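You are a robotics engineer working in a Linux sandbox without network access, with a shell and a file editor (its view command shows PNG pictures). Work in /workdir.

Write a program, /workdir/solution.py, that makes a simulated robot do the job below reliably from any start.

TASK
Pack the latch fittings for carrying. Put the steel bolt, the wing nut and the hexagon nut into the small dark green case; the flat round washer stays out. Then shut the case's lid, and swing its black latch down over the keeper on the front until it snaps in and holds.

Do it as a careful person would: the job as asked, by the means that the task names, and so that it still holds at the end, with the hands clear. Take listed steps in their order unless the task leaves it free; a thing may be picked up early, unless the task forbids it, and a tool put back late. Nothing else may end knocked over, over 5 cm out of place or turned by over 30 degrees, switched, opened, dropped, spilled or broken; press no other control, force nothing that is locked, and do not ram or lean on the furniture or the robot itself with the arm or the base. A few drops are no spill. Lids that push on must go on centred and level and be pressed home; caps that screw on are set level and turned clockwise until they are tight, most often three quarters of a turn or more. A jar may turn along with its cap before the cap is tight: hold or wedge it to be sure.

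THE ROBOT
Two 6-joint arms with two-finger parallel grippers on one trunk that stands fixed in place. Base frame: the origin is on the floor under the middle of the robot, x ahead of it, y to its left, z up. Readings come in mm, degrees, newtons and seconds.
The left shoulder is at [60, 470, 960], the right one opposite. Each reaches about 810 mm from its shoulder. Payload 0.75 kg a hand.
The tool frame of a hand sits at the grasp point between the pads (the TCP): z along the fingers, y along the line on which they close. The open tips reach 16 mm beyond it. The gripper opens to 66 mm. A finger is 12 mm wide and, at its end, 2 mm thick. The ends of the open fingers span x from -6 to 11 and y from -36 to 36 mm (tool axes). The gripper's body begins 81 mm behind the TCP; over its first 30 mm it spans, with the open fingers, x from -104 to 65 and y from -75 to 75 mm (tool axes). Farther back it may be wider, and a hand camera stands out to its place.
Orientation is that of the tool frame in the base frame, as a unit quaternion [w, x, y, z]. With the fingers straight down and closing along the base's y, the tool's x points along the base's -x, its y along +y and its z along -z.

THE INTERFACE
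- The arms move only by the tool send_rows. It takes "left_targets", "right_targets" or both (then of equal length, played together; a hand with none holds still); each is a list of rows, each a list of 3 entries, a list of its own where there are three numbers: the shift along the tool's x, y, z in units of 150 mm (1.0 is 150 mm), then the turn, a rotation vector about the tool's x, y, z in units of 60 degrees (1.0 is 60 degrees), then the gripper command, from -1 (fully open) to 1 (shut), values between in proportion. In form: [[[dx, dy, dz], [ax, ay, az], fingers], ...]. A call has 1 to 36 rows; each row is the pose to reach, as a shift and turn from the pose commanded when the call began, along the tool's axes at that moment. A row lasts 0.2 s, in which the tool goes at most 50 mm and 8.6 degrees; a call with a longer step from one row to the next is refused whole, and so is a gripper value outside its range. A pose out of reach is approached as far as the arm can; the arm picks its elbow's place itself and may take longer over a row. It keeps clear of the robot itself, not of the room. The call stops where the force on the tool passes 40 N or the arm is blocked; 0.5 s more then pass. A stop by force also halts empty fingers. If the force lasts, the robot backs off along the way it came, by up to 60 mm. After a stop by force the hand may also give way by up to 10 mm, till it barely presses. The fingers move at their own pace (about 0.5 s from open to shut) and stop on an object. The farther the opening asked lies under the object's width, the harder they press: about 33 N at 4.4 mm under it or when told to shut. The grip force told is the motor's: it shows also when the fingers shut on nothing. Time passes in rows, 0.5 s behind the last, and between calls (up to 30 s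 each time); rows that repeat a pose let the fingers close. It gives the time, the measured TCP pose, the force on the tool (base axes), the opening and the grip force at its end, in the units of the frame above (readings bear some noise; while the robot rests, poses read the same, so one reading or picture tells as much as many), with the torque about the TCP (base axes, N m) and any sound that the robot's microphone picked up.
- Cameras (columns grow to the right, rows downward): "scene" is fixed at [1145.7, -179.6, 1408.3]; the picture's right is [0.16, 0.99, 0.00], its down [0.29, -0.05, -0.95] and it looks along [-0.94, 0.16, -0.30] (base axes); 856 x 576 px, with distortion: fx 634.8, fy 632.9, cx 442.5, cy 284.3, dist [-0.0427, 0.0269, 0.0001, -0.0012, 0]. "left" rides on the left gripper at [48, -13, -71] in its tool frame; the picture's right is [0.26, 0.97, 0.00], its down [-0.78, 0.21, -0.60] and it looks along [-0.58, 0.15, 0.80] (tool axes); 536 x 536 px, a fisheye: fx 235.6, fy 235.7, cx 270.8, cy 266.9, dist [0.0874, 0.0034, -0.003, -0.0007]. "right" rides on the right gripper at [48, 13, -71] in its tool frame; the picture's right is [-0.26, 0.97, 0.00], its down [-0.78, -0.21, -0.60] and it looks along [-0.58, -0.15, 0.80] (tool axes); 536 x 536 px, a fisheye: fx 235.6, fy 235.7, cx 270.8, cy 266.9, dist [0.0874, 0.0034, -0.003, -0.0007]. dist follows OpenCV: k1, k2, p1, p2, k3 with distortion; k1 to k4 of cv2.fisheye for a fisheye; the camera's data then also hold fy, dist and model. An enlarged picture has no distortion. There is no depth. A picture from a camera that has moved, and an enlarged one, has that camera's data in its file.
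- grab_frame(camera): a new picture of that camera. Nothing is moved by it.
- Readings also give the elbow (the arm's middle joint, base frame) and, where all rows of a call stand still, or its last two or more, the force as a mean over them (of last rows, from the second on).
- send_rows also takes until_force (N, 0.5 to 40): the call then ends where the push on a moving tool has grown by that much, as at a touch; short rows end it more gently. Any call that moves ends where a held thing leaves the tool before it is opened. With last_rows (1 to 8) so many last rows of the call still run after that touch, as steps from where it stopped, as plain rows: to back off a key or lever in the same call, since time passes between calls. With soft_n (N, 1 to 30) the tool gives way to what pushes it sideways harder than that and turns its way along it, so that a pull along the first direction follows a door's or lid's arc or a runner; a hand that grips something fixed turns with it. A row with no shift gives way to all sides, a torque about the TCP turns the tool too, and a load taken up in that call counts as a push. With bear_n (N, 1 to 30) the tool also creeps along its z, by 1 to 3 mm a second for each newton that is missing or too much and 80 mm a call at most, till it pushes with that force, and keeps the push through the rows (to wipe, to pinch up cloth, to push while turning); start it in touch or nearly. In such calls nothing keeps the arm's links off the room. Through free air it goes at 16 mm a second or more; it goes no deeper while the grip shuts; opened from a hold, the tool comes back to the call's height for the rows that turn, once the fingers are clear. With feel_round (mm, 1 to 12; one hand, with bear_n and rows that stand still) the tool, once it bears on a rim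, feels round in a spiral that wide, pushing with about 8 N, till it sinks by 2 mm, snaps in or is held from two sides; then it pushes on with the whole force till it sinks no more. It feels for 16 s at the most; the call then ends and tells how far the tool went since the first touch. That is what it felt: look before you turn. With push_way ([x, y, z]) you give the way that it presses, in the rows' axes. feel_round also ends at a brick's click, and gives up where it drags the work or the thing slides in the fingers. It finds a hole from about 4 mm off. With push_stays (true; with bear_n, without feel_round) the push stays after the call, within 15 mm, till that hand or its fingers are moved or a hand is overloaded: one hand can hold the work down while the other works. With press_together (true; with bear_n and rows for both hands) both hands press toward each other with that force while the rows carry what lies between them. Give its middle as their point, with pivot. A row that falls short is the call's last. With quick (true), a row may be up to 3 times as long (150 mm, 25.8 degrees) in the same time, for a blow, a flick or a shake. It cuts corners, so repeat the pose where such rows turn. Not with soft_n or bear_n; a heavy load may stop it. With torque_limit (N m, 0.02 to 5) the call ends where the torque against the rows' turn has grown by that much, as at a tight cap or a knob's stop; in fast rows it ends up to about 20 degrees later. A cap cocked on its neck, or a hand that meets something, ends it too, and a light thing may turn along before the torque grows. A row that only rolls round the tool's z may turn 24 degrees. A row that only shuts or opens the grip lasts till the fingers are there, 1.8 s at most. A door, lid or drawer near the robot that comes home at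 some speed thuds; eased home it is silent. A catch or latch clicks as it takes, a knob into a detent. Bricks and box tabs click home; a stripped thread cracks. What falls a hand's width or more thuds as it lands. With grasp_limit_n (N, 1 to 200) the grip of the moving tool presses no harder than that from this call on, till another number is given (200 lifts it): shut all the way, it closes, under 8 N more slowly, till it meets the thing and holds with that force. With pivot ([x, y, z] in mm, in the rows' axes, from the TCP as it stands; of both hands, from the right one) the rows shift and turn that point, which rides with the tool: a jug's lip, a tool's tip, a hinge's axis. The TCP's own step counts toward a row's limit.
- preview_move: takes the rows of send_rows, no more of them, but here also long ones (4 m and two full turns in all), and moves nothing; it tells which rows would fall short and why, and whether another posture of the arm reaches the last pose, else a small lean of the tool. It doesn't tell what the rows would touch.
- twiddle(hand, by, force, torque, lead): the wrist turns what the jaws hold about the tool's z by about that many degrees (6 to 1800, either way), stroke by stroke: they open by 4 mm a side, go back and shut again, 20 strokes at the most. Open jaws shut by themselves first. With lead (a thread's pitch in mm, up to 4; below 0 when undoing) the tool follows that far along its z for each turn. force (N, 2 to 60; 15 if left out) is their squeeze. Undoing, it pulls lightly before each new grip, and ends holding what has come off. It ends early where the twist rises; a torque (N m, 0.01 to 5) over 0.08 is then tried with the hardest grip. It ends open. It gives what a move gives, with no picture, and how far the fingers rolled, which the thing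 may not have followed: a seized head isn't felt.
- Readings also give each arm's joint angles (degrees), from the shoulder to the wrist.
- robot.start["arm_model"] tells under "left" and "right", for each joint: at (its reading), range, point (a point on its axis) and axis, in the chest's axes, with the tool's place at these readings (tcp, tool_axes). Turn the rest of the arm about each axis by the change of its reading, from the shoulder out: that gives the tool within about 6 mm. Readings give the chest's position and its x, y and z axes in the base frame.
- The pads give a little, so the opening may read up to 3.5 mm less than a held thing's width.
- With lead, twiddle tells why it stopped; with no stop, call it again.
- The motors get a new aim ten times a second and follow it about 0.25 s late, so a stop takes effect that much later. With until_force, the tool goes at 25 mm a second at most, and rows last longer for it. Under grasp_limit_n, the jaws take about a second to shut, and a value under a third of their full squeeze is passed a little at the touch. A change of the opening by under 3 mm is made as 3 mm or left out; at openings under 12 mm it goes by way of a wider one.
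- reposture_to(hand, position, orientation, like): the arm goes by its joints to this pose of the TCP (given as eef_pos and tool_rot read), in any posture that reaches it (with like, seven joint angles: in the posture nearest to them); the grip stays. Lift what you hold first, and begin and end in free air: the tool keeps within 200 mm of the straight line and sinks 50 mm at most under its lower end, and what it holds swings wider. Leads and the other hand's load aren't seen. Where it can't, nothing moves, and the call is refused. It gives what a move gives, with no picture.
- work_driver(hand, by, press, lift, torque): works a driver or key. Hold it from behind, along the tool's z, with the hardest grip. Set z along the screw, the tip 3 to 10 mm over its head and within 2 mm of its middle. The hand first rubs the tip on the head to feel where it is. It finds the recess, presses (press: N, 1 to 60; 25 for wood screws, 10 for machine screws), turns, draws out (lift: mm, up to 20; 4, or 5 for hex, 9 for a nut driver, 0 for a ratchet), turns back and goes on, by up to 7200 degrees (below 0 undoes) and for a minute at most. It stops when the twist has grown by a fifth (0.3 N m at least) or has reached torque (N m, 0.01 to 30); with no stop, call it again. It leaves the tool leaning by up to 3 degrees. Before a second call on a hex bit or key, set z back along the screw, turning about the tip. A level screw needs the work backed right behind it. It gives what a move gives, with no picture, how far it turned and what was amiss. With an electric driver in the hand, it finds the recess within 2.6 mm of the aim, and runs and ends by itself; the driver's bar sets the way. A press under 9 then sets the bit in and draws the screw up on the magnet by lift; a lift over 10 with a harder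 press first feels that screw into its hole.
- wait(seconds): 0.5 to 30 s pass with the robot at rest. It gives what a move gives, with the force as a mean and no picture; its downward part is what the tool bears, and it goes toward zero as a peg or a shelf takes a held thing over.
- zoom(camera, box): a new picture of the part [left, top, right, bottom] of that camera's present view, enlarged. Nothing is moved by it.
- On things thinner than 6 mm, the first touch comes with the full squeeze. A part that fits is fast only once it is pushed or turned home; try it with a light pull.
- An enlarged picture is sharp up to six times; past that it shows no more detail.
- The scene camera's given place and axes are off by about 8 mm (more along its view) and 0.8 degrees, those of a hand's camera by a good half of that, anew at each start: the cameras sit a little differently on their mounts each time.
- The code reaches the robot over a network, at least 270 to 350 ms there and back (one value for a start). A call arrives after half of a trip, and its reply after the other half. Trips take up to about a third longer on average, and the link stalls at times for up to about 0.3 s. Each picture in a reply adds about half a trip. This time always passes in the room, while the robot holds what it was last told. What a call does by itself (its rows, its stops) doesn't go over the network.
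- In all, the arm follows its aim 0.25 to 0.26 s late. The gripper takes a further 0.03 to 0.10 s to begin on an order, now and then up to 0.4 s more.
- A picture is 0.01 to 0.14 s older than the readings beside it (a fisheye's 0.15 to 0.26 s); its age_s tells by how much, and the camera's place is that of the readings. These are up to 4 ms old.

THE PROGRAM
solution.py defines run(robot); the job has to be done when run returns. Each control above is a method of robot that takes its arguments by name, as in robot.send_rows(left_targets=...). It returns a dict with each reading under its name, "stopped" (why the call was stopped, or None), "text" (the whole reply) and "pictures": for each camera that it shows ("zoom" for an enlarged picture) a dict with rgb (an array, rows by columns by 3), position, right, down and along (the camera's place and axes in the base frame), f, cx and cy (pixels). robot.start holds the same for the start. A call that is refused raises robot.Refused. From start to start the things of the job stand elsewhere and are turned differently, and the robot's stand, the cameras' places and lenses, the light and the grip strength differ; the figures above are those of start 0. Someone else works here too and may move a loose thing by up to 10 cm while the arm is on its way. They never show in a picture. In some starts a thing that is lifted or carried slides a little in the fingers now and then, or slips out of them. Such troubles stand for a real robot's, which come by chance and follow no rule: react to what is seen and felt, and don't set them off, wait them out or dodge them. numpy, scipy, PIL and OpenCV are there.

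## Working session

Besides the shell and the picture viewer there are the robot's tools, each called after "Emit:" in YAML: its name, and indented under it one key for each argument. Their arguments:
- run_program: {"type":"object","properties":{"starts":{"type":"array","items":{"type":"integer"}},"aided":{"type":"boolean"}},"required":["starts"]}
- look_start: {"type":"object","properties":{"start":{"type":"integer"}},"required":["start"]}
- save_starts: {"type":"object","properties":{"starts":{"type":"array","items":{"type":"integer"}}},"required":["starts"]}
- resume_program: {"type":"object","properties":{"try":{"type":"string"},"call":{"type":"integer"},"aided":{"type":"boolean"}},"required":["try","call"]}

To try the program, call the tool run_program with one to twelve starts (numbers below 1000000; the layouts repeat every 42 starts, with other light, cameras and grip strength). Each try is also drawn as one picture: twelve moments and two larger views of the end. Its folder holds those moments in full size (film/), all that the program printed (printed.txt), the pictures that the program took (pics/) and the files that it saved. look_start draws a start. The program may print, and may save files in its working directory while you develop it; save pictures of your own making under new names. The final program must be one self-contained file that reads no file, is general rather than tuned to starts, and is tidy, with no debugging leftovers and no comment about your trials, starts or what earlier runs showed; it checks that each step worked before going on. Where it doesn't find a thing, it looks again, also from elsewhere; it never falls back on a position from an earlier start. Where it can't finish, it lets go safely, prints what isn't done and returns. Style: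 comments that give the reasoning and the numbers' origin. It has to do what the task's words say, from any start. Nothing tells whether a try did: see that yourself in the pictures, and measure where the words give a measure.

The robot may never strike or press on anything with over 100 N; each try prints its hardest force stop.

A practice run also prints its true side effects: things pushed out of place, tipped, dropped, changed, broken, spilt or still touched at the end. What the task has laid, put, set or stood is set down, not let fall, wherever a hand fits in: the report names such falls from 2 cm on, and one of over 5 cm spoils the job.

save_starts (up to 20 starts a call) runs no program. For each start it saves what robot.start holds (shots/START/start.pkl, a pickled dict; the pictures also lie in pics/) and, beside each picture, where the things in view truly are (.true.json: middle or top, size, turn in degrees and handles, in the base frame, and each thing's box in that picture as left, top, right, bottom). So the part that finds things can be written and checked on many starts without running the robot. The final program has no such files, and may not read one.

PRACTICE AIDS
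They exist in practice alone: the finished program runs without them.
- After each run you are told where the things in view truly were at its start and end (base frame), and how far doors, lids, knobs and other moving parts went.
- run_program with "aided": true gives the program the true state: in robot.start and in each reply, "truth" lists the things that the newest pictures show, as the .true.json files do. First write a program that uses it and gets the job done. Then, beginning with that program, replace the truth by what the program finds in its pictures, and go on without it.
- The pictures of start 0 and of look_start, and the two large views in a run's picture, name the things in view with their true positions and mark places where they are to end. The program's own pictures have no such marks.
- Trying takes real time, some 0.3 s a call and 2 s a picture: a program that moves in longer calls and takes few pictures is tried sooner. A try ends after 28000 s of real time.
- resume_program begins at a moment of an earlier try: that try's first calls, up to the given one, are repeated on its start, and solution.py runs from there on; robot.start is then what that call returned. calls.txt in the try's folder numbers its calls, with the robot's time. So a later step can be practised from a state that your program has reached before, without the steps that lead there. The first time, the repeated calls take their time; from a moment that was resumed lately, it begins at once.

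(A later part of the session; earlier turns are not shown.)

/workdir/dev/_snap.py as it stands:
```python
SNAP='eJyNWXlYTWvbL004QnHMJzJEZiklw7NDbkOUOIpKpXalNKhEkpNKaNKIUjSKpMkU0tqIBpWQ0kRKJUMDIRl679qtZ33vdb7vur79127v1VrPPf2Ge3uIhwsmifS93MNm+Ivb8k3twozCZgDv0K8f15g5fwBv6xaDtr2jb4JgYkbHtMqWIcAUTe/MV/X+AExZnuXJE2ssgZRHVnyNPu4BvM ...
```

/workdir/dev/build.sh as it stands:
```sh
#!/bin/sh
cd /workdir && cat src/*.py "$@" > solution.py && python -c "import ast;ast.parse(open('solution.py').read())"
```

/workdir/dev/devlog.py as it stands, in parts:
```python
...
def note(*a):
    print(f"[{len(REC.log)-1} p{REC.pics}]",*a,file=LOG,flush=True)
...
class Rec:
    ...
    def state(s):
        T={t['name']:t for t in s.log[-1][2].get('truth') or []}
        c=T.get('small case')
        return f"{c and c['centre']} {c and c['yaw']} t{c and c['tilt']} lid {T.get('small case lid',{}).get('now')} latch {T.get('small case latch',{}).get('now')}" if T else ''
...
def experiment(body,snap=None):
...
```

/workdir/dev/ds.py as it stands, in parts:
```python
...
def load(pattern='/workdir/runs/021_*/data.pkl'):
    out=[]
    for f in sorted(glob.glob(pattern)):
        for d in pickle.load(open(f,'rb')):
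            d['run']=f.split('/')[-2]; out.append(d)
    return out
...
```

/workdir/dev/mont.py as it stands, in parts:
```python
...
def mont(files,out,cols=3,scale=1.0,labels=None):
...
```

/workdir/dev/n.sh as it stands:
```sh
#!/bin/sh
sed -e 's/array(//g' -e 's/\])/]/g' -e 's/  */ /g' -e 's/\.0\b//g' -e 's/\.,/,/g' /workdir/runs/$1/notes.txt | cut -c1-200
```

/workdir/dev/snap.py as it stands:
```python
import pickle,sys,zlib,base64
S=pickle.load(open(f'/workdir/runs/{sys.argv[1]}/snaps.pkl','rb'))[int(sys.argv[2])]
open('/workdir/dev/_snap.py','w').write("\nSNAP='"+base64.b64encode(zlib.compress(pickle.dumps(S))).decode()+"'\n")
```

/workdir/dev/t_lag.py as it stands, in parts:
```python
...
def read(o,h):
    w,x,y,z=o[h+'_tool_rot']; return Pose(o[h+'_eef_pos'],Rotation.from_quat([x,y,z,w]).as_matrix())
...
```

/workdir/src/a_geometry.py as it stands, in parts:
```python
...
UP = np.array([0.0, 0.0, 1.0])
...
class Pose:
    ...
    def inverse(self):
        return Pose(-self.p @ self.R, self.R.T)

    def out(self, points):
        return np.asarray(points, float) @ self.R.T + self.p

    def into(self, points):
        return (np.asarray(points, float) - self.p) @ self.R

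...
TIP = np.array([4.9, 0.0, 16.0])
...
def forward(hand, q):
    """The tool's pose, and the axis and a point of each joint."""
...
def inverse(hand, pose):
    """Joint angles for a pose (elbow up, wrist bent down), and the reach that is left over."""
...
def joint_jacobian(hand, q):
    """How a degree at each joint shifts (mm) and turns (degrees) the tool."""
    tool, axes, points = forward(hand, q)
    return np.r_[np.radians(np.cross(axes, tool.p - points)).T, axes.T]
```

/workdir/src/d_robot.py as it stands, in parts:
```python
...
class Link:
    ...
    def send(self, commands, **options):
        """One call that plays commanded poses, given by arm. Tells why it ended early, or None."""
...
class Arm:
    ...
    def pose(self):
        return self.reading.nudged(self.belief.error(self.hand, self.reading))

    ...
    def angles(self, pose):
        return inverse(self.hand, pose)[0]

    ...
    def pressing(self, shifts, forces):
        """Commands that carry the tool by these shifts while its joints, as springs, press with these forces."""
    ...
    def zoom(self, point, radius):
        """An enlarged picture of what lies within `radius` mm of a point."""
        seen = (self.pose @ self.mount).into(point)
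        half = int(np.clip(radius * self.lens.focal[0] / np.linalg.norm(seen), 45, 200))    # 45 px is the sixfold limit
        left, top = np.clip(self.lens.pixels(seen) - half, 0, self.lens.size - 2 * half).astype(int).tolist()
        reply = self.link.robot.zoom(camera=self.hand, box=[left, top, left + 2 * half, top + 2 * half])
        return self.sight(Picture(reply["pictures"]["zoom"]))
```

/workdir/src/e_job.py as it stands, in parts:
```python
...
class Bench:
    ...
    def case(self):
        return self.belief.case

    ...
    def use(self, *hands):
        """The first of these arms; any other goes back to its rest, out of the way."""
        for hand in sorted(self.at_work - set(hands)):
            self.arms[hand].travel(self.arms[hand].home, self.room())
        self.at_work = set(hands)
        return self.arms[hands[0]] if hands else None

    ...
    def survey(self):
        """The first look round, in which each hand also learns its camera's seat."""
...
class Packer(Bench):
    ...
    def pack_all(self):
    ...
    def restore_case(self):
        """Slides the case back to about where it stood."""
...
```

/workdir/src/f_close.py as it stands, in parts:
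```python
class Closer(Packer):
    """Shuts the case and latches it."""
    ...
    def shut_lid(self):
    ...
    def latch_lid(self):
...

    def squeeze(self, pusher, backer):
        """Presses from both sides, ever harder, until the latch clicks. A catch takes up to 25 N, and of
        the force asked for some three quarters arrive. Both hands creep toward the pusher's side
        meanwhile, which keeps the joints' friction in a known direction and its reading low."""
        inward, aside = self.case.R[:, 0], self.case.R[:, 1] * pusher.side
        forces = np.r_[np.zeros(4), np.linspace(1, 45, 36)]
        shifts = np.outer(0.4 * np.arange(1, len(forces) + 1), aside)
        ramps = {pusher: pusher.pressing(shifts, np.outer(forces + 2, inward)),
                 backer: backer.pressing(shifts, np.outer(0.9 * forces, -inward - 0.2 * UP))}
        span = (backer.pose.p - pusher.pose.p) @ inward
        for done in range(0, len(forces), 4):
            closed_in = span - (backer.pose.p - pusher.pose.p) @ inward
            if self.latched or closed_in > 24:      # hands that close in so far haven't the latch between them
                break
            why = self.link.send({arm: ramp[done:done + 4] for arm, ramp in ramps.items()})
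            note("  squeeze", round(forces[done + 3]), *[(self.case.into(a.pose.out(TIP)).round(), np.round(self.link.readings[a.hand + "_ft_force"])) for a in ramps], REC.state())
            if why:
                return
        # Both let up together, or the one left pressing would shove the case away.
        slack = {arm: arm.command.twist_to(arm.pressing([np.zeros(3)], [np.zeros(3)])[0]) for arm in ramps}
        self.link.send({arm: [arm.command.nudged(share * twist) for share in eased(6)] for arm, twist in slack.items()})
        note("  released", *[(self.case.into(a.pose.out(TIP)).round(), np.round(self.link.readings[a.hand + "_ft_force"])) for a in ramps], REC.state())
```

```bash
cd /workdir && for r in 024_start9 024_start21 023_start38 023_start0; do echo $r; dev/n.sh $r | grep 'squeeze\|click' | cut -c1-130 | head -12; done; python - <<'EOF'
import pickle
for r in ('018','019','020'):
    try: L=pickle.load(open(f'/workdir/runs/{r}_start23/log.pkl','rb'))
    except Exception as e: print(e); continue
    print(r,[next((t.get('now') for t in o.get('truth') or [] if t['name']=='small case latch'),None) for n,k,o in L[-30:]])
L=pickle.load(open('/workdir/runs/024_start38/log.pkl','rb'))
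print([t for t in L[36][2]['truth'] if 'case' in t['name']])
EOF
```

```text
024_start9
[34 p10] squeeze 0 ([-78, 5, 46.], [ -1, -12, -3.]) ([61, 2, 79.], [-15, -14, 2.]) [344, 99, 958] -94 t0 lid -0 latch 5.6
[35 p10] squeeze 5 ([-75, 6, 47.], [ -1, -13, -3.]) ([56, 6, 78.], [-5, -7, 4.]) [347, 99, 958] -94 t0 lid -0 latch 5.5
[36 p10] squeeze 10 ([-75, 9, 48.], [ -7, -10, -4.]) ([56, 6, 77.], [ -6, -16, 4.]) [347, 100, 958] -94 t0 lid -0 latch 4.9
[37 p10] squeeze 15 ([-74, 10, 49.], [-11, -12, -3.]) ([56, 8, 77.], [ -4, -16, 4.]) [347, 101, 958] -94 t0 lid -0 latch 4.3
[38 p10] squeeze 20 ([-73, 13, 49.], [-15, -13, -2.]) ([56, 9, 77.], [ 1, -18, 6.]) [347, 103, 958] -94 t0 lid -0 latch 3.8
[39 p10] REPLY None ['heard: click']
[39 p10] squeeze 25 ([-72, 15, 49.], [-17, -13, -4.]) ([56, 10, 77.], [ 15, -10, 8.]) [347, 103, 959] -94 t0 lid -0 latch -0
024_start21
[37 p12] squeeze 0 ([-76, 3, 48.], [ 7, -21, -2.]) ([56, -7, 84.], [-10, -3, 0.]) [532, -88, 958] -95 t0 lid -0 latch 5.6
[38 p12] squeeze 5 ([-72, 9, 46.], [ 6, -24, -4.]) ([54, -3, 83.], [-25, -8, 0.]) [536, -88, 958] -95 t0 lid -0 latch 5.3
[39 p12] squeeze 10 ([-70, 11, 48.], [ 3, -21, -3.]) ([54, -1, 83.], [-22, -12, 3.]) [537, -85, 958] -97 t0 lid -0 latch 4.8
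[40 p12] squeeze 15 ([-69, 14, 49.], [ -2, -22, -1.]) ([54, -1, 82.], [-18, -10, 2.]) [538, -83, 958] -97 t0 lid -0 latch 4.3
[41 p12] squeeze 20 ([-68, 16, 49.], [ -8, -11, -3.]) ([53, -1, 82.], [-11, -12, 3.]) [538, -82, 958] -99 t0 lid -0 latch 2.4
[42 p12] REPLY None ['heard: click']
[42 p12] squeeze 25 ([-64, 21, 46.], [-12, -15, -4.]) ([55, 0, 82.], [ -8, -13, 4.]) [540, -78, 958] -102 t0 lid -0 latch -0
023_start38
023_start0
[30 p8] squeeze 0 ([-74, -3, 47.], [ 3, 25, -2.]) ([58, -5, 84.], [-21, 10, -0.]) [386, -18, 958] -87 t0 lid -0 latch 54
[31 p8] squeeze 4 ([-68, -7, 45.], [ 3, 21, -4.]) ([55, -9, 81.], [-10, 5, 0.]) [391, -23, 958] -88 t0 lid -0 latch 54
[32 p8] squeeze 8 ([-62, -14, 46.], [ 4, 26, -2.]) ([ 49, -14, 80.], [-19, 9, -1.]) [396, -30, 958] -88 t0 lid -0 latch 54
[33 p8] squeeze 12 ([-56, -19, 47.], [ 4, 23, -5.]) ([ 43, -18, 78.], [-10, 5, 0.]) [401, -35, 958] -89 t0 lid -0 latch 53.9
[34 p8] squeeze 16 ([-50, -25, 48.], [ 5, 25, -4.]) ([ 37, -22, 77.], [-17, 8, -0.]) [407, -41, 958] -90 t0 lid -0 latch 53.9
[35 p8] squeeze 20 ([-45, -30, 48.], [ 4, 24, -3.]) ([ 30, -26, 75.], [-12, 6, 0.]) [411, -47, 958] -91 t0 lid -0 latch 53.9
[36 p8] squeeze 24 ([-39, -36, 50.], [ 4, 15, -4.]) ([ 25, -30, 74.], [-20, 12, -1.]) [416, -53, 958] -92 t0 lid -0 latch 53.9
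[37 p8] squeeze 28 ([-33, -42, 51.], [ 5, 24, -4.]) ([ 20, -34, 73.], [-14, 9, -0.]) [421, -59, 958] -92 t0 lid -0 latch 53.9
[38 p8] squeeze 32 ([-27, -47, 52.], [ 5, 24, -3.]) ([ 14, -39, 71.], [-14, 8, 0.]) [426, -65, 958] -93 t0 lid -0 latch 53.8
[39 p8] squeeze 36 ([-22, -54, 53.], [ 5, 22, -3.]) ([ 7, -43, 69.], [-16, 10, -1.]) [431, -72, 958] -94 t0 lid -0 latch 53.8
[58 p11] squeeze 0 ([-75, 2, 44.], [ 3, -25, -2.]) ([58, 2, 86.], [-19, -9, -0.]) [436, -72, 958] -94 t0 lid -0 latch 5.7
[59 p11] squeeze 4 ([-74, 4, 44.], [ 0, -24, -2.]) ([59, 4, 85.], [ 0, -4, 4.]) [437, -72, 958] -93 t0 lid -0 latch 5.3
018 [5.7, 5.7, 5.7, 5.7, 5.7, 5.7, 5.7, 5.7, 5.8, 5.8, 5.8, 5.8, 5.8, 5.8, 5.8, 5.7, 5.7, 5.6, 5.5, 5.3, 5.1, 5.0, 4.8, 4.6, 4.3, 4.1, 4.0, 5.6, 5.6, 5.6]
019 [5.7, 5.7, 5.7, 5.7, 5.7, 5.7, 5.7, 5.7, 5.7, 5.7, 5.7, 5.8, 5.8, 5.8, 5.8, 5.8, 5.8, 5.8, 5.7, 5.7, 5.5, 5.3, 5.1, 4.8, 4.5, 4.4, 5.6, 5.6, 5.6]
020 [5.7, 5.7, 5.7, 5.7, 5.7, 5.7, 5.7, 5.7, 5.7, 5.7, 5.7, 5.8, 5.8, 5.8, 5.8, 5.8, 5.8, 5.8, 5.7, 5.7, 5.7, 5.6, 5.1, 4.7, 4.2, 3.7, -0.0, -0.0, -0.0]
[{'name': 'small case', 'centre': [501.0, 71.0, 958.0], 'size': [150.0, 130.0, 75.0], 'yaw': -93.0, 'tilt': 0, 'foot_top_z': [921.0, 996.0]}, {'name': 'small case lid', 'centre': [506.0, 70.0, 1015.0], 'handles': [[446.0, 24.0, 1008.0]], 'moves': 'turns', 'axis': [0.05, 1.0, 0.0], 'pivot': [570.0, 67.0, 997.0], 'now': -0.0, 'shut_open': [0.0, 105.0]}, {'name': 'small case latch', 'centre': [432.0, 74.0, 987.0], 'handles': [[429.0, 74.0, 971.0]], 'moves': 'turns', 'axis': [0.05, 1.0, 0.0], 'pivot': [441.0, 74.0, 1007.0], 'now': 4.1, 'shut_open': [0.0, 80.0]}]
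```

```bash
cd /workdir && cat > dev/exp17.py <<'EOF'
def tell(job,tag):
    note(tag,*[(job.case.into(a.pose.out(TIP)).round(), np.round(job.link.readings[a.hand + "_ft_force"])) for a in job.arms.values()], REC.state())
def body(job,robot):
    backer,pusher=job.arms['left'],job.arms['right']; self=job
    for F in (8,15,22,30,30):
        if self.latched: break
        why = self.link.send({arm: [arm.command]*12 for arm in (pusher,backer)},bear_n=F,press_together=True); tell(job,F)
        if why: break
    note(job.link.readings['text'])
    robot.grab_frame(camera='right')
run=experiment(body,SNAP)
EOF
dev/build.sh dev/devlog.py dev/_snap.py dev/exp17.py
```

```text
(no output)
```

Emit:
resume_program:
  try: "025_start38"
  call: 29
  aided: true

```text
start 38: the program ran to its end; ended at 91 s after 4 calls; force stops 1, the hardest at 40 N; side effects: bit case is still touched; bit case latch1 is still touched; picture: runs/027_start38/film.png
truly, at the start (base frame, mm): bolt middle [326.0, 214.0, 930.0], turned -55.0 degrees; small case middle [492.0, 83.0, 958.0], turned -99.0 degrees; wing nut middle [324.0, -182.0, 931.0], turned 8.0 degrees; nut middle [443.0, 307.0, 925.0], turned 125.0 degrees; small case lid middle [594.0, 66.0, 1054.0], turned to 105.0 degrees (shut 0.0, open 105.0); small case latch middle [612.0, 63.0, 1139.0], turned to 80.0 degrees (shut 0.0, open 80.0); glue spreader middle [575.0, 655.0, 1021.0], turned -65.0 degrees; used sanding disc middle [535.0, 505.0, 851.0], turned -90.0 degrees; grinder pad middle [535.0, 505.0, 844.0], turned to 0.0 degrees (shut 0.0, open 360.0); cut-off glue bottle middle [575.0, 655.0, 885.0], turned -90.0 degrees
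truly, at the end (base frame, mm): bolt middle [326.0, 214.0, 930.0], turned -55.0 degrees; small case middle [491.0, 79.0, 958.0], turned -94.0 degrees; wing nut middle [324.0, -182.0, 931.0], turned 8.0 degrees; nut middle [443.0, 307.0, 925.0], turned 125.0 degrees; small case lid middle [496.0, 79.0, 1015.0], turned to -0.0 degrees (shut 0.0, open 105.0); small case latch middle [421.0, 85.0, 988.0], turned to 5.8 degrees (shut 0.0, open 80.0); laminated sleeve middle [483.0, 77.0, 835.0], turned -86.0 degrees; washer middle [500.0, -110.0, 922.0], turned -90.0 degrees; flat file middle [605.0, 425.0, 752.0], turned 3.0 degrees; used sanding disc middle [535.0, 505.0, 851.0], turned -90.0 degrees; grinder pad middle [535.0, 505.0, 844.0], turned to 0.0 degrees (shut 0.0, open 360.0); laminate chip middle [390.0, -265.0, 751.0], turned -30.0 degrees
truly, parts that move: small case lid turns from 0 (shut) to 105 (open) degrees: 105 at the start, -0 to 105 on the way, -0 at the end; small case latch turns from 0 (shut) to 80 (open) degrees: 80 at the start, 5.8 to 80 on the way, 5.8 at the end; grinder pad turns from 0 (shut) to 360 (open) degrees: 0 at the start, 0 to 0 on the way, 0 at the end
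[] [] 5 3 17
```

```bash
cd /workdir && dev/n.sh $(ls runs | tail -1) | grep -v 'joint\|elbow\|chest\|tool_rot\|torque\|gap\|grip'
```

```text
[3 p2] REPLY stopped in row 10 (left hand): the force on the tool passed its limit at 40 N (the readings are from after the stop); the commanded pose is now the measured one []
[3 p2] 8 ([42, 16, 82.], [-13, 2, -1.]) ([-78, 10, 51.], [ -3, -13, -2.]) [491, 79, 958] -94 t0 lid -0 latch 5.8
[3 p2] clock: 90.1
left_eef_pos: [553.8, 117.6, 1019.7]
left_ft_force: [-13.3, 2.3, -1.2]
left_mean force: [36.71, -9.35, -3.41]
right_eef_pos: [406.8, 98.8, 982.1]
right_ft_force: [-3.1, -12.9, -1.6]
right_mean force: [-12.24, -18.35, 1.54]
stops so far: 1, the hardest at 40 N
stopped in row 10 (left hand): the force on the tool passed its limit at 40 N (the readings are from after the stop); the commanded pose is now the measured one
[4 p3] TRUE small case [493, 83, 958] -> [491, 79, 958] -94 0
```

```bash
cd /workdir && cat > dev/exp17.py <<'EOF'
def tell(job,tag):
    note(tag,*[(job.case.into(a.pose.out(TIP)).round(), np.round(job.link.readings[a.hand + "_ft_force"])) for a in job.arms.values()], REC.state())
def body(job,robot):
    backer,pusher=job.arms['left'],job.arms['right']; self=job
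    inward, aside = self.case.R[:, 0], self.case.R[:, 1] * pusher.side
    forces = np.r_[np.zeros(4), np.linspace(1, 45, 36)]
    shifts = np.outer(0.4 * np.arange(1, len(forces) + 1), aside)
    ramps = {pusher: pusher.pressing(shifts, np.outer(forces + 2, inward)),
             backer: backer.pressing(shifts, np.outer(0.9 * forces, -inward - 0.2 * UP))}
    note(job.case.inverse().R@pusher.pose.R, pusher.angles(pusher.reading), backer.angles(backer.reading))
    robot.grab_frame(camera='right')
    for done in range(0, 32, 4):
        if self.latched: break
        why = self.link.send({arm: ramp[done:done + 4] for arm, ramp in ramps.items()}); tell(job,round(forces[done+3]))
        note('    lead',*[np.round(a.angles(a.command)-a.angles(a.reading),2).tolist() for a in (backer,pusher)])
        if why: break
    robot.grab_frame(camera='right'); robot.grab_frame(camera='left'); pusher.zoom(pusher.pose.out(TIP),45)
run=experiment(body,SNAP)
EOF
dev/build.sh dev/devlog.py dev/_snap.py dev/exp17.py
```

```text
(no output)
```

Emit:
resume_program:
  try: "025_start38"
  call: 29
  aided: true

```text
start 38: the program ran to its end; ended at 103 s after 14 calls; force stops 0; side effects: bit case is still touched; bit case latch1 is still touched; picture: runs/028_start38/film.png
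truly, at the start (base frame, mm): bolt middle [326.0, 214.0, 930.0], turned -55.0 degrees; small case middle [492.0, 83.0, 958.0], turned -99.0 degrees; wing nut middle [324.0, -182.0, 931.0], turned 8.0 degrees; nut middle [443.0, 307.0, 925.0], turned 125.0 degrees; small case lid middle [594.0, 66.0, 1054.0], turned to 105.0 degrees (shut 0.0, open 105.0); small case latch middle [612.0, 63.0, 1139.0], turned to 80.0 degrees (shut 0.0, open 80.0); glue spreader middle [575.0, 655.0, 1021.0], turned -65.0 degrees; used sanding disc middle [535.0, 505.0, 851.0], turned -90.0 degrees; grinder pad middle [535.0, 505.0, 844.0], turned to 0.0 degrees (shut 0.0, open 360.0); cut-off glue bottle middle [575.0, 655.0, 885.0], turned -90.0 degrees
truly, at the end (base frame, mm): bolt middle [326.0, 214.0, 930.0], turned -55.0 degrees; small case middle [504.0, 67.0, 958.0], turned -89.0 degrees; wing nut middle [324.0, -182.0, 931.0], turned 8.0 degrees; nut middle [443.0, 307.0, 925.0], turned 125.0 degrees; small case lid middle [509.0, 67.0, 1015.0], turned to -0.0 degrees (shut 0.0, open 105.0); small case latch middle [435.0, 66.0, 987.0], turned to 4.0 degrees (shut 0.0, open 80.0); laminated sleeve middle [483.0, 77.0, 835.0], turned -86.0 degrees; washer middle [500.0, -110.0, 922.0], turned -90.0 degrees; laminate chip middle [390.0, -265.0, 751.0], turned -30.0 degrees; flat file middle [605.0, 425.0, 752.0], turned 3.0 degrees; used sanding disc middle [535.0, 505.0, 851.0], turned -90.0 degrees; grinder pad middle [535.0, 505.0, 844.0], turned to 0.0 degrees (shut 0.0, open 360.0)
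truly, parts that move: small case lid turns from 0 (shut) to 105 (open) degrees: 105 at the start, -0 to 105 on the way, -0 at the end; small case latch turns from 0 (shut) to 80 (open) degrees: 80 at the start, 3.9 to 80 on the way, 4 at the end; grinder pad turns from 0 (shut) to 360 (open) degrees: 0 at the start, 0 to 0 on the way, 0 at the end
[] [] 15 6 50
```

```bash
cd /workdir && R=$(ls runs | tail -1); dev/n.sh $R; ls runs/$R/pics; python - <<EOF
import sys,glob,cv2,numpy as np
sys.path.insert(0,'/workdir/dev'); from mont import mont
fs=sorted(glob.glob('/workdir/runs/$R/pics/*.png'))[-4:]
mont([cv2.resize((255*(cv2.imread(f)/255.)**0.55).astype(np.uint8),(600,600)) for f in fs],'/tmp/m.png',cols=2)
EOF
```

```text
[2 p2] [[-0.4 -0.4 0.8]
 [-0.2 0.9 0.4]
 [-0.9 0. -0.4]] [ 71.7 42.1 64.4 -73.9 51.8 99.3] [-16.3 55.2 44. -87.2 87.6 50.1]
[4 p3] 0 ([55, 13, 85.], [-4, 2, -4.]) ([-75, -4, 43.], [ 7, 24, -3.]) [498, 82, 958] -100 t0 lid -0 latch 5.8
[4 p3] lead [-0.19, -1.59, -0.21, -0.47, -0.07, 0.29] [-0.13, -2.64, 0.07, 0.15, -0.08, 0.4]
[5 p3] 5 ([54, 11, 86.], [-10, 5, -1.]) ([-71, -7, 42.], [ 3, 16, -4.]) [501, 81, 958] -99 t0 lid -0 latch 5.5
[5 p3] lead [-0.54, -0.85, 0.25, -0.35, 0.26, 0.08] [-0.82, -2.68, -0.03, 0.02, 0.12, 0.09]
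[6 p3] 10 ([55, 10, 86.], [-25, 10, 2.]) ([-68, -9, 43.], [ 1, 25, -3.]) [503, 75, 958] -94 t0 lid -0 latch 5.1
[6 p3] lead [-1.12, -0.1, 0.5, -0.36, 0.67, -0.3] [-1.67, -2.89, 0.46, -0.14, 0.07, 0.54]
[7 p3] 15 ([56, 10, 86.], [-8, 7, 3.]) ([-66, -12, 44.], [-7, 14, -4.]) [504, 74, 958] -93 t0 lid -0 latch 4.7
[7 p3] lead [-1.74, -0.1, 0.76, -0.15, 0.93, -0.62] [-2.53, -2.58, 0.08, -0.27, 0.34, 0.53]
[8 p3] 20 ([56, 10, 85.], [-12, 8, 3.]) ([-65, -15, 47.], [-11, 18, -3.]) [505, 72, 958] -92 t0 lid -0 latch 4.3
[8 p3] lead [-2.35, -0.03, 0.87, -0.07, 1.21, -1.25] [-3.49, -2.46, 0.25, -0.4, 0.36, 0.37]
[9 p3] 25 ([56, 10, 85.], [-4, 7, 3.]) ([-64, -17, 46.], [-13, 24, -3.]) [505, 70, 958] -90 t0 lid -0 latch 3.9
[9 p3] lead [-2.95, 0.08, 0.67, 0.45, 1.53, -1.99] [-4.51, -2.59, 0.19, -0.26, 0.41, -0.03]
[10 p3] 30 ([55, 9, 84.], [13, 5, 7.]) ([-64, -19, 48.], [-18, 22, -2.]) [505, 69, 958] -90 t0 lid -0 latch 4
[10 p3] lead [-3.54, 0.17, 0.92, 0.42, 1.69, -1.95] [-5.57, -2.37, 0.13, -0.53, 0.61, 0.02]
[11 p3] 35 ([54, 8, 84.], [-1, 10, 6.]) ([-64, -21, 49.], [-21, 28, -2.]) [504, 67, 958] -89 t0 lid -0 latch 4
[11 p3] lead [-4.08, 0.32, 0.99, 0.46, 1.87, -2.23] [-6.65, -2.25, -0.02, -0.55, 0.59, 0.07]
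[12 p4] TRUE small case [493, 83, 958] -> [504, 67, 958] -89 0
040_left.json
040_left.png
042_right.json
042_right.png
043_right.json
043_right.png
054_right.json
054_right.png
055_left.json
055_left.png
056_zoom.json
056_zoom.png
```

View /tmp/m.png

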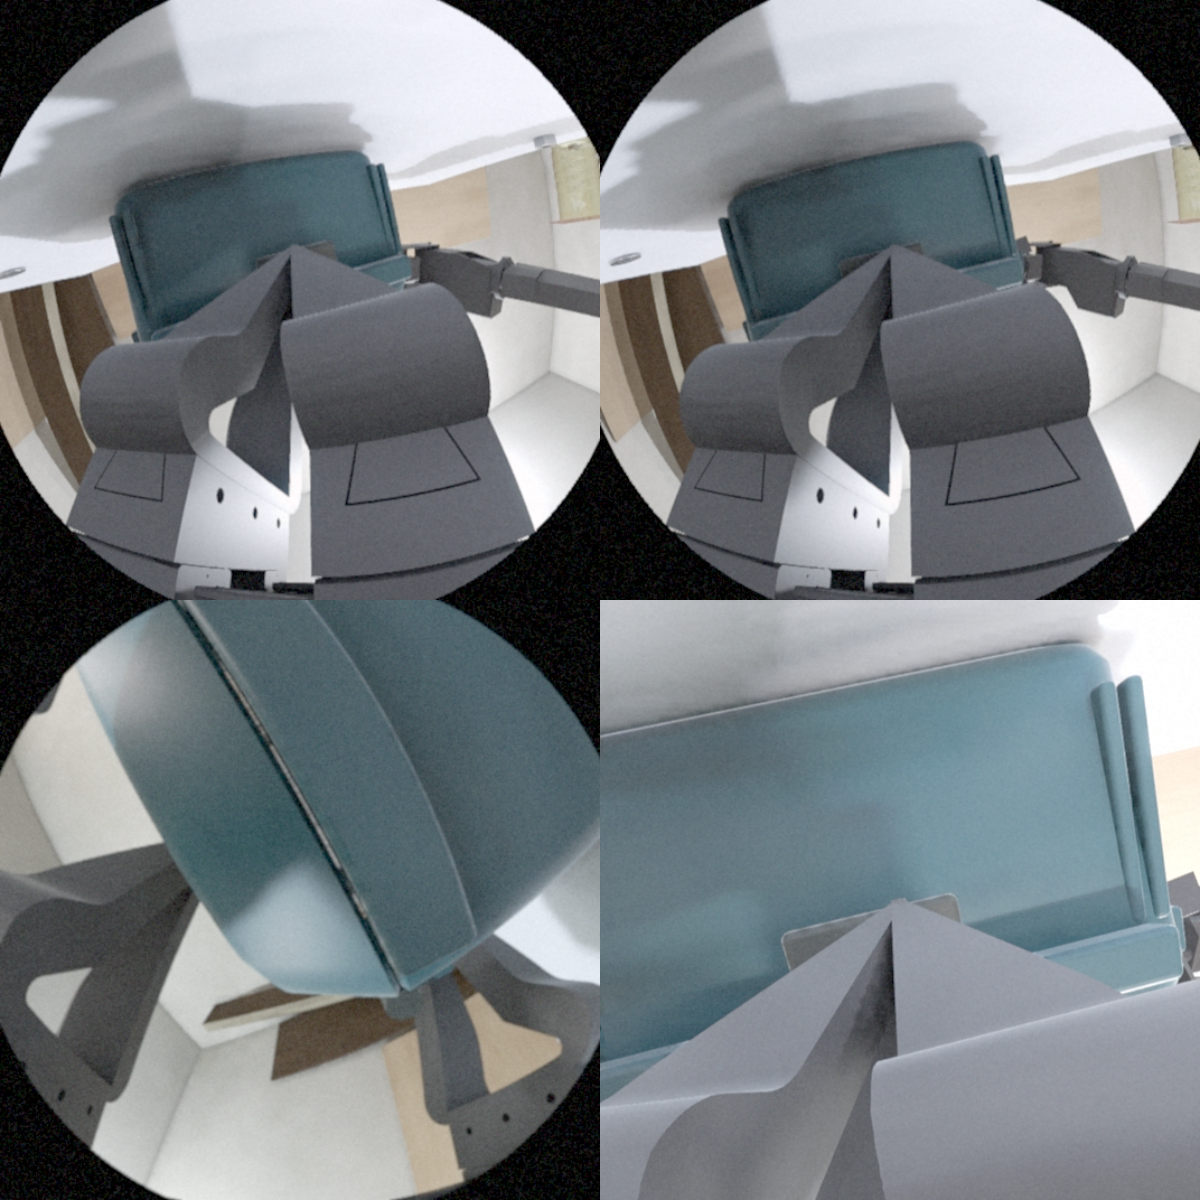

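```bash
cd /workdir && cat > dev/t_stall.py <<'EOF'
import pickle,sys,numpy as np
for r in sys.argv[1:]:
    L=pickle.load(open(f'/workdir/runs/{r}/log.pkl','rb')); print(r); n=0
    for name,k,o in L:
        T={t['name']:t for t in o.get('truth') or []}; la=T.get('small case latch')
        if name=='send_rows' and la and (0<la['now']<5.3 or o.get('heard')=='click'):
            h=min(('left','right'),key=lambda h:o[h+'_eef_pos'][0]); b='left' if h=='right' else 'right'
            def tang(h):
                q=np.radians(o[h+'_joint angles'][0]); F=np.array(o[h+'_ft_force']); 
                p=np.array(o[h+'_eef_pos'])[:2]-[60,470*(1 if h=='left' else -1)]; u=p/np.linalg.norm(p)
                return f"{h[0]} tang {abs(F[:2]@[-u[1],u[0]]):5.1f} rad {F[:2]@u:5.1f} z {F[2]:4.1f} T {np.round(o[h+'_ft_torque'],1)}"
            print('  ',la['now'],tang(h),'|',tang(b)); n+=1
            if n>8: break
EOF
python dev/t_stall.py 018_start23 020_start23 024_start9 024_start13 024_start21 028_start38
```

```text
018_start23
   5.1 r tang   2.1 rad -14.1 z  0.6 T [-0.1 -0.  -0.3] | l tang  10.0 rad  34.2 z  3.2 T [ 0.2  0.1 -0.2]
   5.0 r tang   6.3 rad  -5.1 z  2.2 T [-0.1 -0.  -0.3] | l tang  10.5 rad  33.9 z  2.9 T [ 0.2  0.2 -0.2]
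   4.8 r tang   7.6 rad  -8.7 z  1.5 T [-0.1 -0.  -0.3] | l tang  12.1 rad  34.3 z  2.3 T [ 0.1  0.3 -0.2]
   4.6 r tang  12.6 rad   2.7 z  4.5 T [-0.1  0.  -0.3] | l tang  11.9 rad  35.5 z  3.5 T [ 0.1  0.2 -0.2]
   4.3 r tang  13.6 rad   5.6 z  3.3 T [-0.1  0.1 -0.3] | l tang  10.3 rad  22.4 z -0.1 T [-0.   0.3 -0.2]
   4.1 r tang  13.2 rad  -3.4 z -0.2 T [-0.1 -0.2 -0.2] | l tang   6.4 rad   4.6 z -4.4 T [-0.   0.3 -0.2]
   4.0 r tang  10.3 rad -19.0 z -2.5 T [-0.2 -0.2 -0.2] | l tang   8.8 rad  14.5 z -2.4 T [-0.   0.3 -0.2]
020_start23
   5.1 r tang  11.7 rad  18.8 z -2.5 T [-0.1  0.1 -0.3] | l tang   1.0 rad -18.8 z -0.7 T [-0.   0.3 -0.2]
   4.7 r tang  14.1 rad  17.9 z -2.7 T [-0.1  0.  -0.3] | l tang   0.7 rad -14.0 z -0.8 T [-0.1 -0.1  0.2]
   4.2 r tang  16.6 rad  11.7 z -4.0 T [ 0.  -0.1 -0. ] | l tang   9.4 rad   4.0 z  3.9 T [-0.1  0.4 -0.2]
   3.7 r tang  17.4 rad   4.2 z -3.1 T [ 0. -0.  0.] | l tang   4.2 rad -16.3 z -1.4 T [-0.5 -0.   0.4]
   -0.0 r tang  24.4 rad  12.3 z -2.2 T [-0.2  0.1 -0.3] | l tang  10.1 rad  -6.5 z  2.0 T [-0.4  0.2  0.1]
024_start9
   4.9 l tang  10.7 rad   5.8 z -4.4 T [-0.  0.  0.] | r tang   3.1 rad -17.2 z  3.9 T [ 0.  -0.2 -0.1]
   4.3 l tang  15.2 rad   5.6 z -3.2 T [-0.1  0.3 -0.2] | r tang   4.4 rad -16.1 z  4.4 T [ 0.  -0.4 -0.6]
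   3.8 l tang  19.3 rad   4.4 z -1.8 T [0.  0.2 0.1] | r tang   9.5 rad -15.3 z  6.0 T [ 0.1 -0.4 -0.5]
   -0.0 l tang  21.4 rad   2.5 z -3.7 T [ 0.1 -0.   0.2] | r tang  18.1 rad  -1.3 z  8.4 T [-0.  -0.3 -0.1]
024_start13
   5.2 l tang   6.0 rad  22.5 z -3.3 T [-0.1  0.1 -0.3] | r tang   7.2 rad  10.4 z -0.7 T [ 0.1 -0.   0.3]
   4.6 l tang  11.1 rad  13.4 z -2.6 T [ 0.1 -0.1  0.2] | r tang   8.3 rad  12.9 z  0.0 T [-0.  -0.2  0.3]
   4.0 l tang  14.6 rad  19.0 z -2.0 T [-0.   0.1 -0. ] | r tang   4.8 rad   0.3 z  1.4 T [ 0.1 -0.4  0. ]
   -0.0 l tang  16.8 rad   8.2 z -1.6 T [-0.1  0.1 -0.5] | r tang   2.0 rad  -5.1 z  2.7 T [-0.1 -0.7 -0.6]
024_start21
   4.8 l tang  10.3 rad  18.9 z -3.2 T [-0.2  0.2 -0.2] | r tang   3.1 rad -25.0 z  2.7 T [ 0.  -0.3 -0.5]
   4.3 l tang  14.9 rad  16.4 z -1.2 T [0.1 0.2 0.3] | r tang   1.8 rad -20.2 z  2.4 T [-0.  -0.4 -0.6]
   2.4 l tang  13.1 rad   3.6 z -3.3 T [-0.1 -0.  -0.3] | r tang   3.5 rad -16.0 z  3.4 T [ 0.  -0.5 -0.6]
   -0.0 l tang  18.9 rad   4.3 z -3.9 T [ 0.2 -0.1  0.3] | r tang   6.4 rad -14.3 z  4.0 T [-0.2 -0.7 -0.6]
028_start38
   5.1 r tang  12.8 rad  21.6 z -2.7 T [0.1 0.2 0.2] | l tang   6.5 rad -25.7 z  1.8 T [ 0.1 -0.3  0.2]
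   4.7 r tang  13.2 rad   8.1 z -3.9 T [0.1 0.1 0.4] | l tang   1.2 rad -10.3 z  3.3 T [ 0.1 -0.4  0.4]
   4.3 r tang  18.8 rad   9.3 z -2.8 T [0.2 0.3 0.4] | l tang   0.2 rad -14.3 z  2.6 T [-0.1 -0.6  0.4]
   3.9 r tang  24.1 rad  12.9 z -3.2 T [0.2 0.3 0.4] | l tang   3.6 rad  -7.4 z  2.8 T [-0.  -0.7  0.8]
   4.0 r tang  27.6 rad   8.2 z -2.5 T [0.2 0.3 0.3] | l tang  11.7 rad   7.6 z  6.8 T [ 0.2 -0.8  0.7]
   4.0 r tang  32.7 rad  11.3 z -2.3 T [ 0.   0.2 -0. ] | l tang   7.7 rad  -7.0 z  5.8 T [ 0. -1.  1.]
```

```bash
cd /workdir && tail -8 runs/028_start38/calls.txt | cut -c1-150; python dev/snap.py 028_start38 11; cat > dev/exp17.py <<'EOF'
def tell(job,tag):
    note(tag,*[(job.case.into(a.pose.out(TIP)).round(), np.round(job.link.readings[a.hand + "_ft_force"])) for a in job.arms.values()], REC.state())
def body(job,robot):
    backer,pusher=job.arms['left'],job.arms['right']; self=job
    base={a:a.angles(a.command) for a in (backer,pusher)}
    def extra(arm,F):
        q=arm.angles(arm.reading); return forward(arm.hand,base[arm]+np.degrees(joint_jacobian(arm.hand,q)[:3]).T@np.array(F,float)/1000/arm.STIFFNESS)[0]
    for tag,Fp,Fb in (('hold',[0,0,0],[0,0,0]),('down4',[0,0,-4],[0,0,0]),('down8',[0,0,-8],[0,0,0]),('down12',[0,0,-12],[0,0,0]),('0',[0,0,0],[0,0,0]),('back+8',[0,0,0],[-8,0,0]),('back-8',[0,0,0],[8,0,0]),('y+',[0,10,0],[0,0,0]),('y++',[0,20,0],[0,0,0])):
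        why=self.link.send({pusher:[extra(pusher,Fp)]*2,backer:[extra(backer,Fb)]*2}); tell(job,tag)
        if why or self.latched: break
run=experiment(body,SNAP)
EOF
dev/build.sh dev/devlog.py dev/_snap.py dev/exp17.py
```

```text
36 94.4 s send_rows
37 96.1 s send_rows
38 97.8 s send_rows
39 99.4 s send_rows
40 101.1 s send_rows
41 101.4 s grab_frame
42 101.9 s grab_frame
43 102.4 s zoom
```

Emit:
resume_program:
  try: "028_start38"
  call: 40
  aided: true

```text
start 38: the program ran to its end; ended at 107 s after 6 calls; force stops 0; side effects: bit case is still touched; bit case latch1 is still touched; picture: runs/029_start38/film.png
truly, at the start (base frame, mm): bolt middle [326.0, 214.0, 930.0], turned -55.0 degrees; small case middle [492.0, 83.0, 958.0], turned -99.0 degrees; wing nut middle [324.0, -182.0, 931.0], turned 8.0 degrees; nut middle [443.0, 307.0, 925.0], turned 125.0 degrees; small case lid middle [594.0, 66.0, 1054.0], turned to 105.0 degrees (shut 0.0, open 105.0); small case latch middle [612.0, 63.0, 1139.0], turned to 80.0 degrees (shut 0.0, open 80.0); glue spreader middle [575.0, 655.0, 1021.0], turned -65.0 degrees; used sanding disc middle [535.0, 505.0, 851.0], turned -90.0 degrees; grinder pad middle [535.0, 505.0, 844.0], turned to 0.0 degrees (shut 0.0, open 360.0); cut-off glue bottle middle [575.0, 655.0, 885.0], turned -90.0 degrees
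truly, at the end (base frame, mm): bolt middle [326.0, 214.0, 930.0], turned -55.0 degrees; small case middle [500.0, 62.0, 958.0], turned -88.0 degrees; wing nut middle [324.0, -182.0, 931.0], turned 8.0 degrees; nut middle [443.0, 307.0, 925.0], turned 125.0 degrees; small case lid middle [505.0, 63.0, 1015.0], turned to -0.0 degrees (shut 0.0, open 105.0); small case latch middle [432.0, 59.0, 987.0], turned to 0.2 degrees (shut 0.0, open 80.0); laminated sleeve middle [483.0, 77.0, 835.0], turned -86.0 degrees; washer middle [500.0, -110.0, 922.0], turned -90.0 degrees; laminate chip middle [390.0, -265.0, 751.0], turned -30.0 degrees; flat file middle [605.0, 425.0, 752.0], turned 3.0 degrees; used sanding disc middle [535.0, 505.0, 851.0], turned -90.0 degrees; grinder pad middle [535.0, 505.0, 844.0], turned to 0.0 degrees (shut 0.0, open 360.0)
truly, parts that move: small case lid turns from 0 (shut) to 105 (open) degrees: 105 at the start, -0 to 105 on the way, -0 at the end; small case latch turns from 0 (shut) to 80 (open) degrees: 80 at the start, 0.2 to 80 on the way, 0.2 at the end; grinder pad turns from 0 (shut) to 360 (open) degrees: 0 at the start, 0 to 0 on the way, 0 at the end
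[] ['click'] 7 2 21
```

```bash
cd /workdir && R=$(ls runs | tail -1); dev/n.sh $R
```

```text
[3 p2] hold ([55, 8, 84.], [-7, 13, 5.]) ([-64, -21, 49.], [-22, 28, -2.]) [504, 67, 958] -89 t0 lid -0 latch 4
[4 p2] down4 ([54, 8, 84.], [-7, 12, 5.]) ([-64, -22, 48.], [-25, 16, 1.]) [504, 67, 958] -89 t0 lid -0 latch 4
[5 p2] down8 ([54, 8, 84.], [-8, 12, 6.]) ([-65, -23, 44.], [-28, 12, 4.]) [504, 67, 958] -88 t0 lid -0 latch 3.9
[6 p2] REPLY None ['heard: click']
[6 p2] down12 ([51, 4, 83.], [26, 2, 9.]) ([-61, -27, 35.], [-26, 7, 5.]) [500, 62, 958] -88 t0 lid -0 latch 0.2
```

```bash
cd /workdir && python - <<'EOF'
p='/workdir/src/f_close.py'; s=open(p).read()
old=s[s.index("    def squeeze("):s.index("        span = (backer")]
new='''    def squeeze(self, pusher, backer):
        """Presses from both sides, ever harder, until the latch clicks. A catch takes up to 25 N, and of
        the force asked for some three quarters arrive. Once friction holds the tips, they also pull the
        latch down, and at last slide to its very edge. Both hands creep toward the pusher's side
        meanwhile, which keeps the joints' friction in a known direction and its reading low."""
        inward, aside, rows = self.case.R[:, 0], self.case.R[:, 1] * pusher.side, np.arange(44)
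        forces, pulls = np.interp(rows, [3, 31], [0, 36]), np.interp(rows, [12, 31, 43], [0, 7, 18])
        shifts = np.outer(0.4 * (rows + 1), aside)
        ramps = {pusher: pusher.pressing(shifts, np.outer(forces + 2, inward) - np.outer(pulls, UP)),
                 backer: backer.pressing(shifts, np.outer(0.9 * forces, -inward - 0.2 * UP))}
'''
open(p,'w').write(s.replace(old,new))
EOF
python dev/snap.py 025_start38 29; cat > dev/exp17.py <<'EOF'
def body(job,robot):
    job.squeeze(job.arms['right'],job.arms['left'])
run=experiment(body,SNAP)
EOF
dev/build.sh dev/devlog.py dev/_snap.py dev/exp17.py
```

```text
(no output)
```

Emit:
resume_program:
  try: "025_start38"
  call: 29
  aided: true

```text
start 38: the program ran to its end; ended at 99 s after 9 calls; force stops 0; side effects: bit case is still touched; bit case latch1 is still touched; picture: runs/030_start38/film.png
truly, at the start (base frame, mm): bolt middle [326.0, 214.0, 930.0], turned -55.0 degrees; small case middle [492.0, 83.0, 958.0], turned -99.0 degrees; wing nut middle [324.0, -182.0, 931.0], turned 8.0 degrees; nut middle [443.0, 307.0, 925.0], turned 125.0 degrees; small case lid middle [594.0, 66.0, 1054.0], turned to 105.0 degrees (shut 0.0, open 105.0); small case latch middle [612.0, 63.0, 1139.0], turned to 80.0 degrees (shut 0.0, open 80.0); glue spreader middle [575.0, 655.0, 1021.0], turned -65.0 degrees; used sanding disc middle [535.0, 505.0, 851.0], turned -90.0 degrees; grinder pad middle [535.0, 505.0, 844.0], turned to 0.0 degrees (shut 0.0, open 360.0); cut-off glue bottle middle [575.0, 655.0, 885.0], turned -90.0 degrees
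truly, at the end (base frame, mm): bolt middle [326.0, 214.0, 930.0], turned -55.0 degrees; small case middle [505.0, 65.0, 958.0], turned -86.0 degrees; wing nut middle [324.0, -182.0, 931.0], turned 8.0 degrees; nut middle [443.0, 307.0, 925.0], turned 125.0 degrees; small case lid middle [510.0, 66.0, 1015.0], turned to 0.1 degrees (shut 0.0, open 105.0); small case latch middle [437.0, 61.0, 987.0], turned to -0.0 degrees (shut 0.0, open 80.0); laminated sleeve middle [483.0, 77.0, 835.0], turned -86.0 degrees; washer middle [500.0, -110.0, 922.0], turned -90.0 degrees; laminate chip middle [390.0, -265.0, 751.0], turned -30.0 degrees; flat file middle [605.0, 425.0, 752.0], turned 3.0 degrees; used sanding disc middle [535.0, 505.0, 851.0], turned -90.0 degrees; grinder pad middle [535.0, 505.0, 844.0], turned to 0.0 degrees (shut 0.0, open 360.0)
truly, parts that move: small case lid turns from 0 (shut) to 105 (open) degrees: 105 at the start, -0 to 105 on the way, 0.1 at the end; small case latch turns from 0 (shut) to 80 (open) degrees: 80 at the start, -0 to 80 on the way, -0 at the end; grinder pad turns from 0 (shut) to 360 (open) degrees: 0 at the start, 0 to 0 on the way, 0 at the end
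[] ['click'] 10 2 41
```

```bash
cd /workdir && R=$(ls runs | tail -1); dev/n.sh $R
```

```text
[3 p2] squeeze 0 ([-74, -4, 44.], [ 7, 24, -3.]) ([55, 14, 84.], [-4, 2, -4.]) [498, 82, 958] -99 t0 lid -0 latch 5.8
[4 p2] squeeze 5 ([-70, -7, 43.], [ 6, 24, -4.]) ([54, 10, 89.], [-27, 9, -2.]) [502, 79, 960] -98 t2 lid -0 latch 5.5
[5 p2] squeeze 10 ([-69, -9, 43.], [-0, 24, -3.]) ([55, 10, 85.], [-18, 8, 2.]) [503, 75, 958] -94 t0 lid -0 latch 5
[6 p2] squeeze 15 ([-67, -13, 42.], [-6, 26, -4.]) ([55, 10, 85.], [-16, 10, 2.]) [503, 73, 958] -93 t0 lid -0 latch 4.5
[7 p2] squeeze 21 ([-62, -17, 38.], [-9, 24, -2.]) ([55, 9, 84.], [10, 2, 4.]) [504, 70, 958] -91 t0 lid -0 latch 3.4
[8 p2] REPLY None ['heard: click']
[8 p2] squeeze 26 ([-54, -25, 33.], [-10, 24, -3.]) ([54, 9, 84.], [38, -3, 9.]) [504, 66, 958] -87 t0 lid -0 latch -0
[9 p2] released ([-54, -26, 33.], [-2, -0, -4.]) ([55, 10, 82.], [-31, 9, -0.]) [505, 65, 958] -86 t0 lid 0.1 latch -0
```

```bash
cd /workdir && cat > src/g_main.py <<'EOF'


def do_job(job):
    job.survey()
    job.pack_all()
    job.restore_case()
    job.shut_lid()
    job.latch_lid()


def run(robot):
    job = Closer(robot)
    try:
        do_job(job)
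    except (Unfinished, robot.Refused) as trouble:
        print("Not finished:", trouble)
    job.use()
EOF
cat > dev/full.py <<'EOF'
def body(job,robot):
    try: do_job(job)
    except Unfinished as e: note('UNFINISHED',e); print('UNFINISHED',e)
    job.use()
run=experiment(body)
EOF
dev/build.sh dev/devlog.py dev/full.py; grep -n "def squeeze" -A12 src/f_close.py
```

```text
73:    def squeeze(self, pusher, backer):
74-        """Presses from both sides, ever harder, until the latch clicks. A catch takes up to 25 N, and of
75-        the force asked for some three quarters arrive. Once friction holds the tips, they also pull the
76-        latch down, and at last slide to its very edge. Both hands creep toward the pusher's side
77-        meanwhile, which keeps the joints' friction in a known direction and its reading low."""
78-        inward, aside, rows = self.case.R[:, 0], self.case.R[:, 1] * pusher.side, np.arange(44)
79-        forces, pulls = np.interp(rows, [3, 31], [0, 36]), np.interp(rows, [12, 31, 43], [0, 7, 18])
80-        shifts = np.outer(0.4 * (rows + 1), aside)
81-        ramps = {pusher: pusher.pressing(shifts, np.outer(forces + 2, inward) - np.outer(pulls, UP)),
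82-                 backer: backer.pressing(shifts, np.outer(0.9 * forces, -inward - 0.2 * UP))}
83-        span = (backer.pose.p - pusher.pose.p) @ inward
84-        for done in range(0, len(forces), 4):
85-            closed_in = span - (backer.pose.p - pusher.pose.p) @ inward
```

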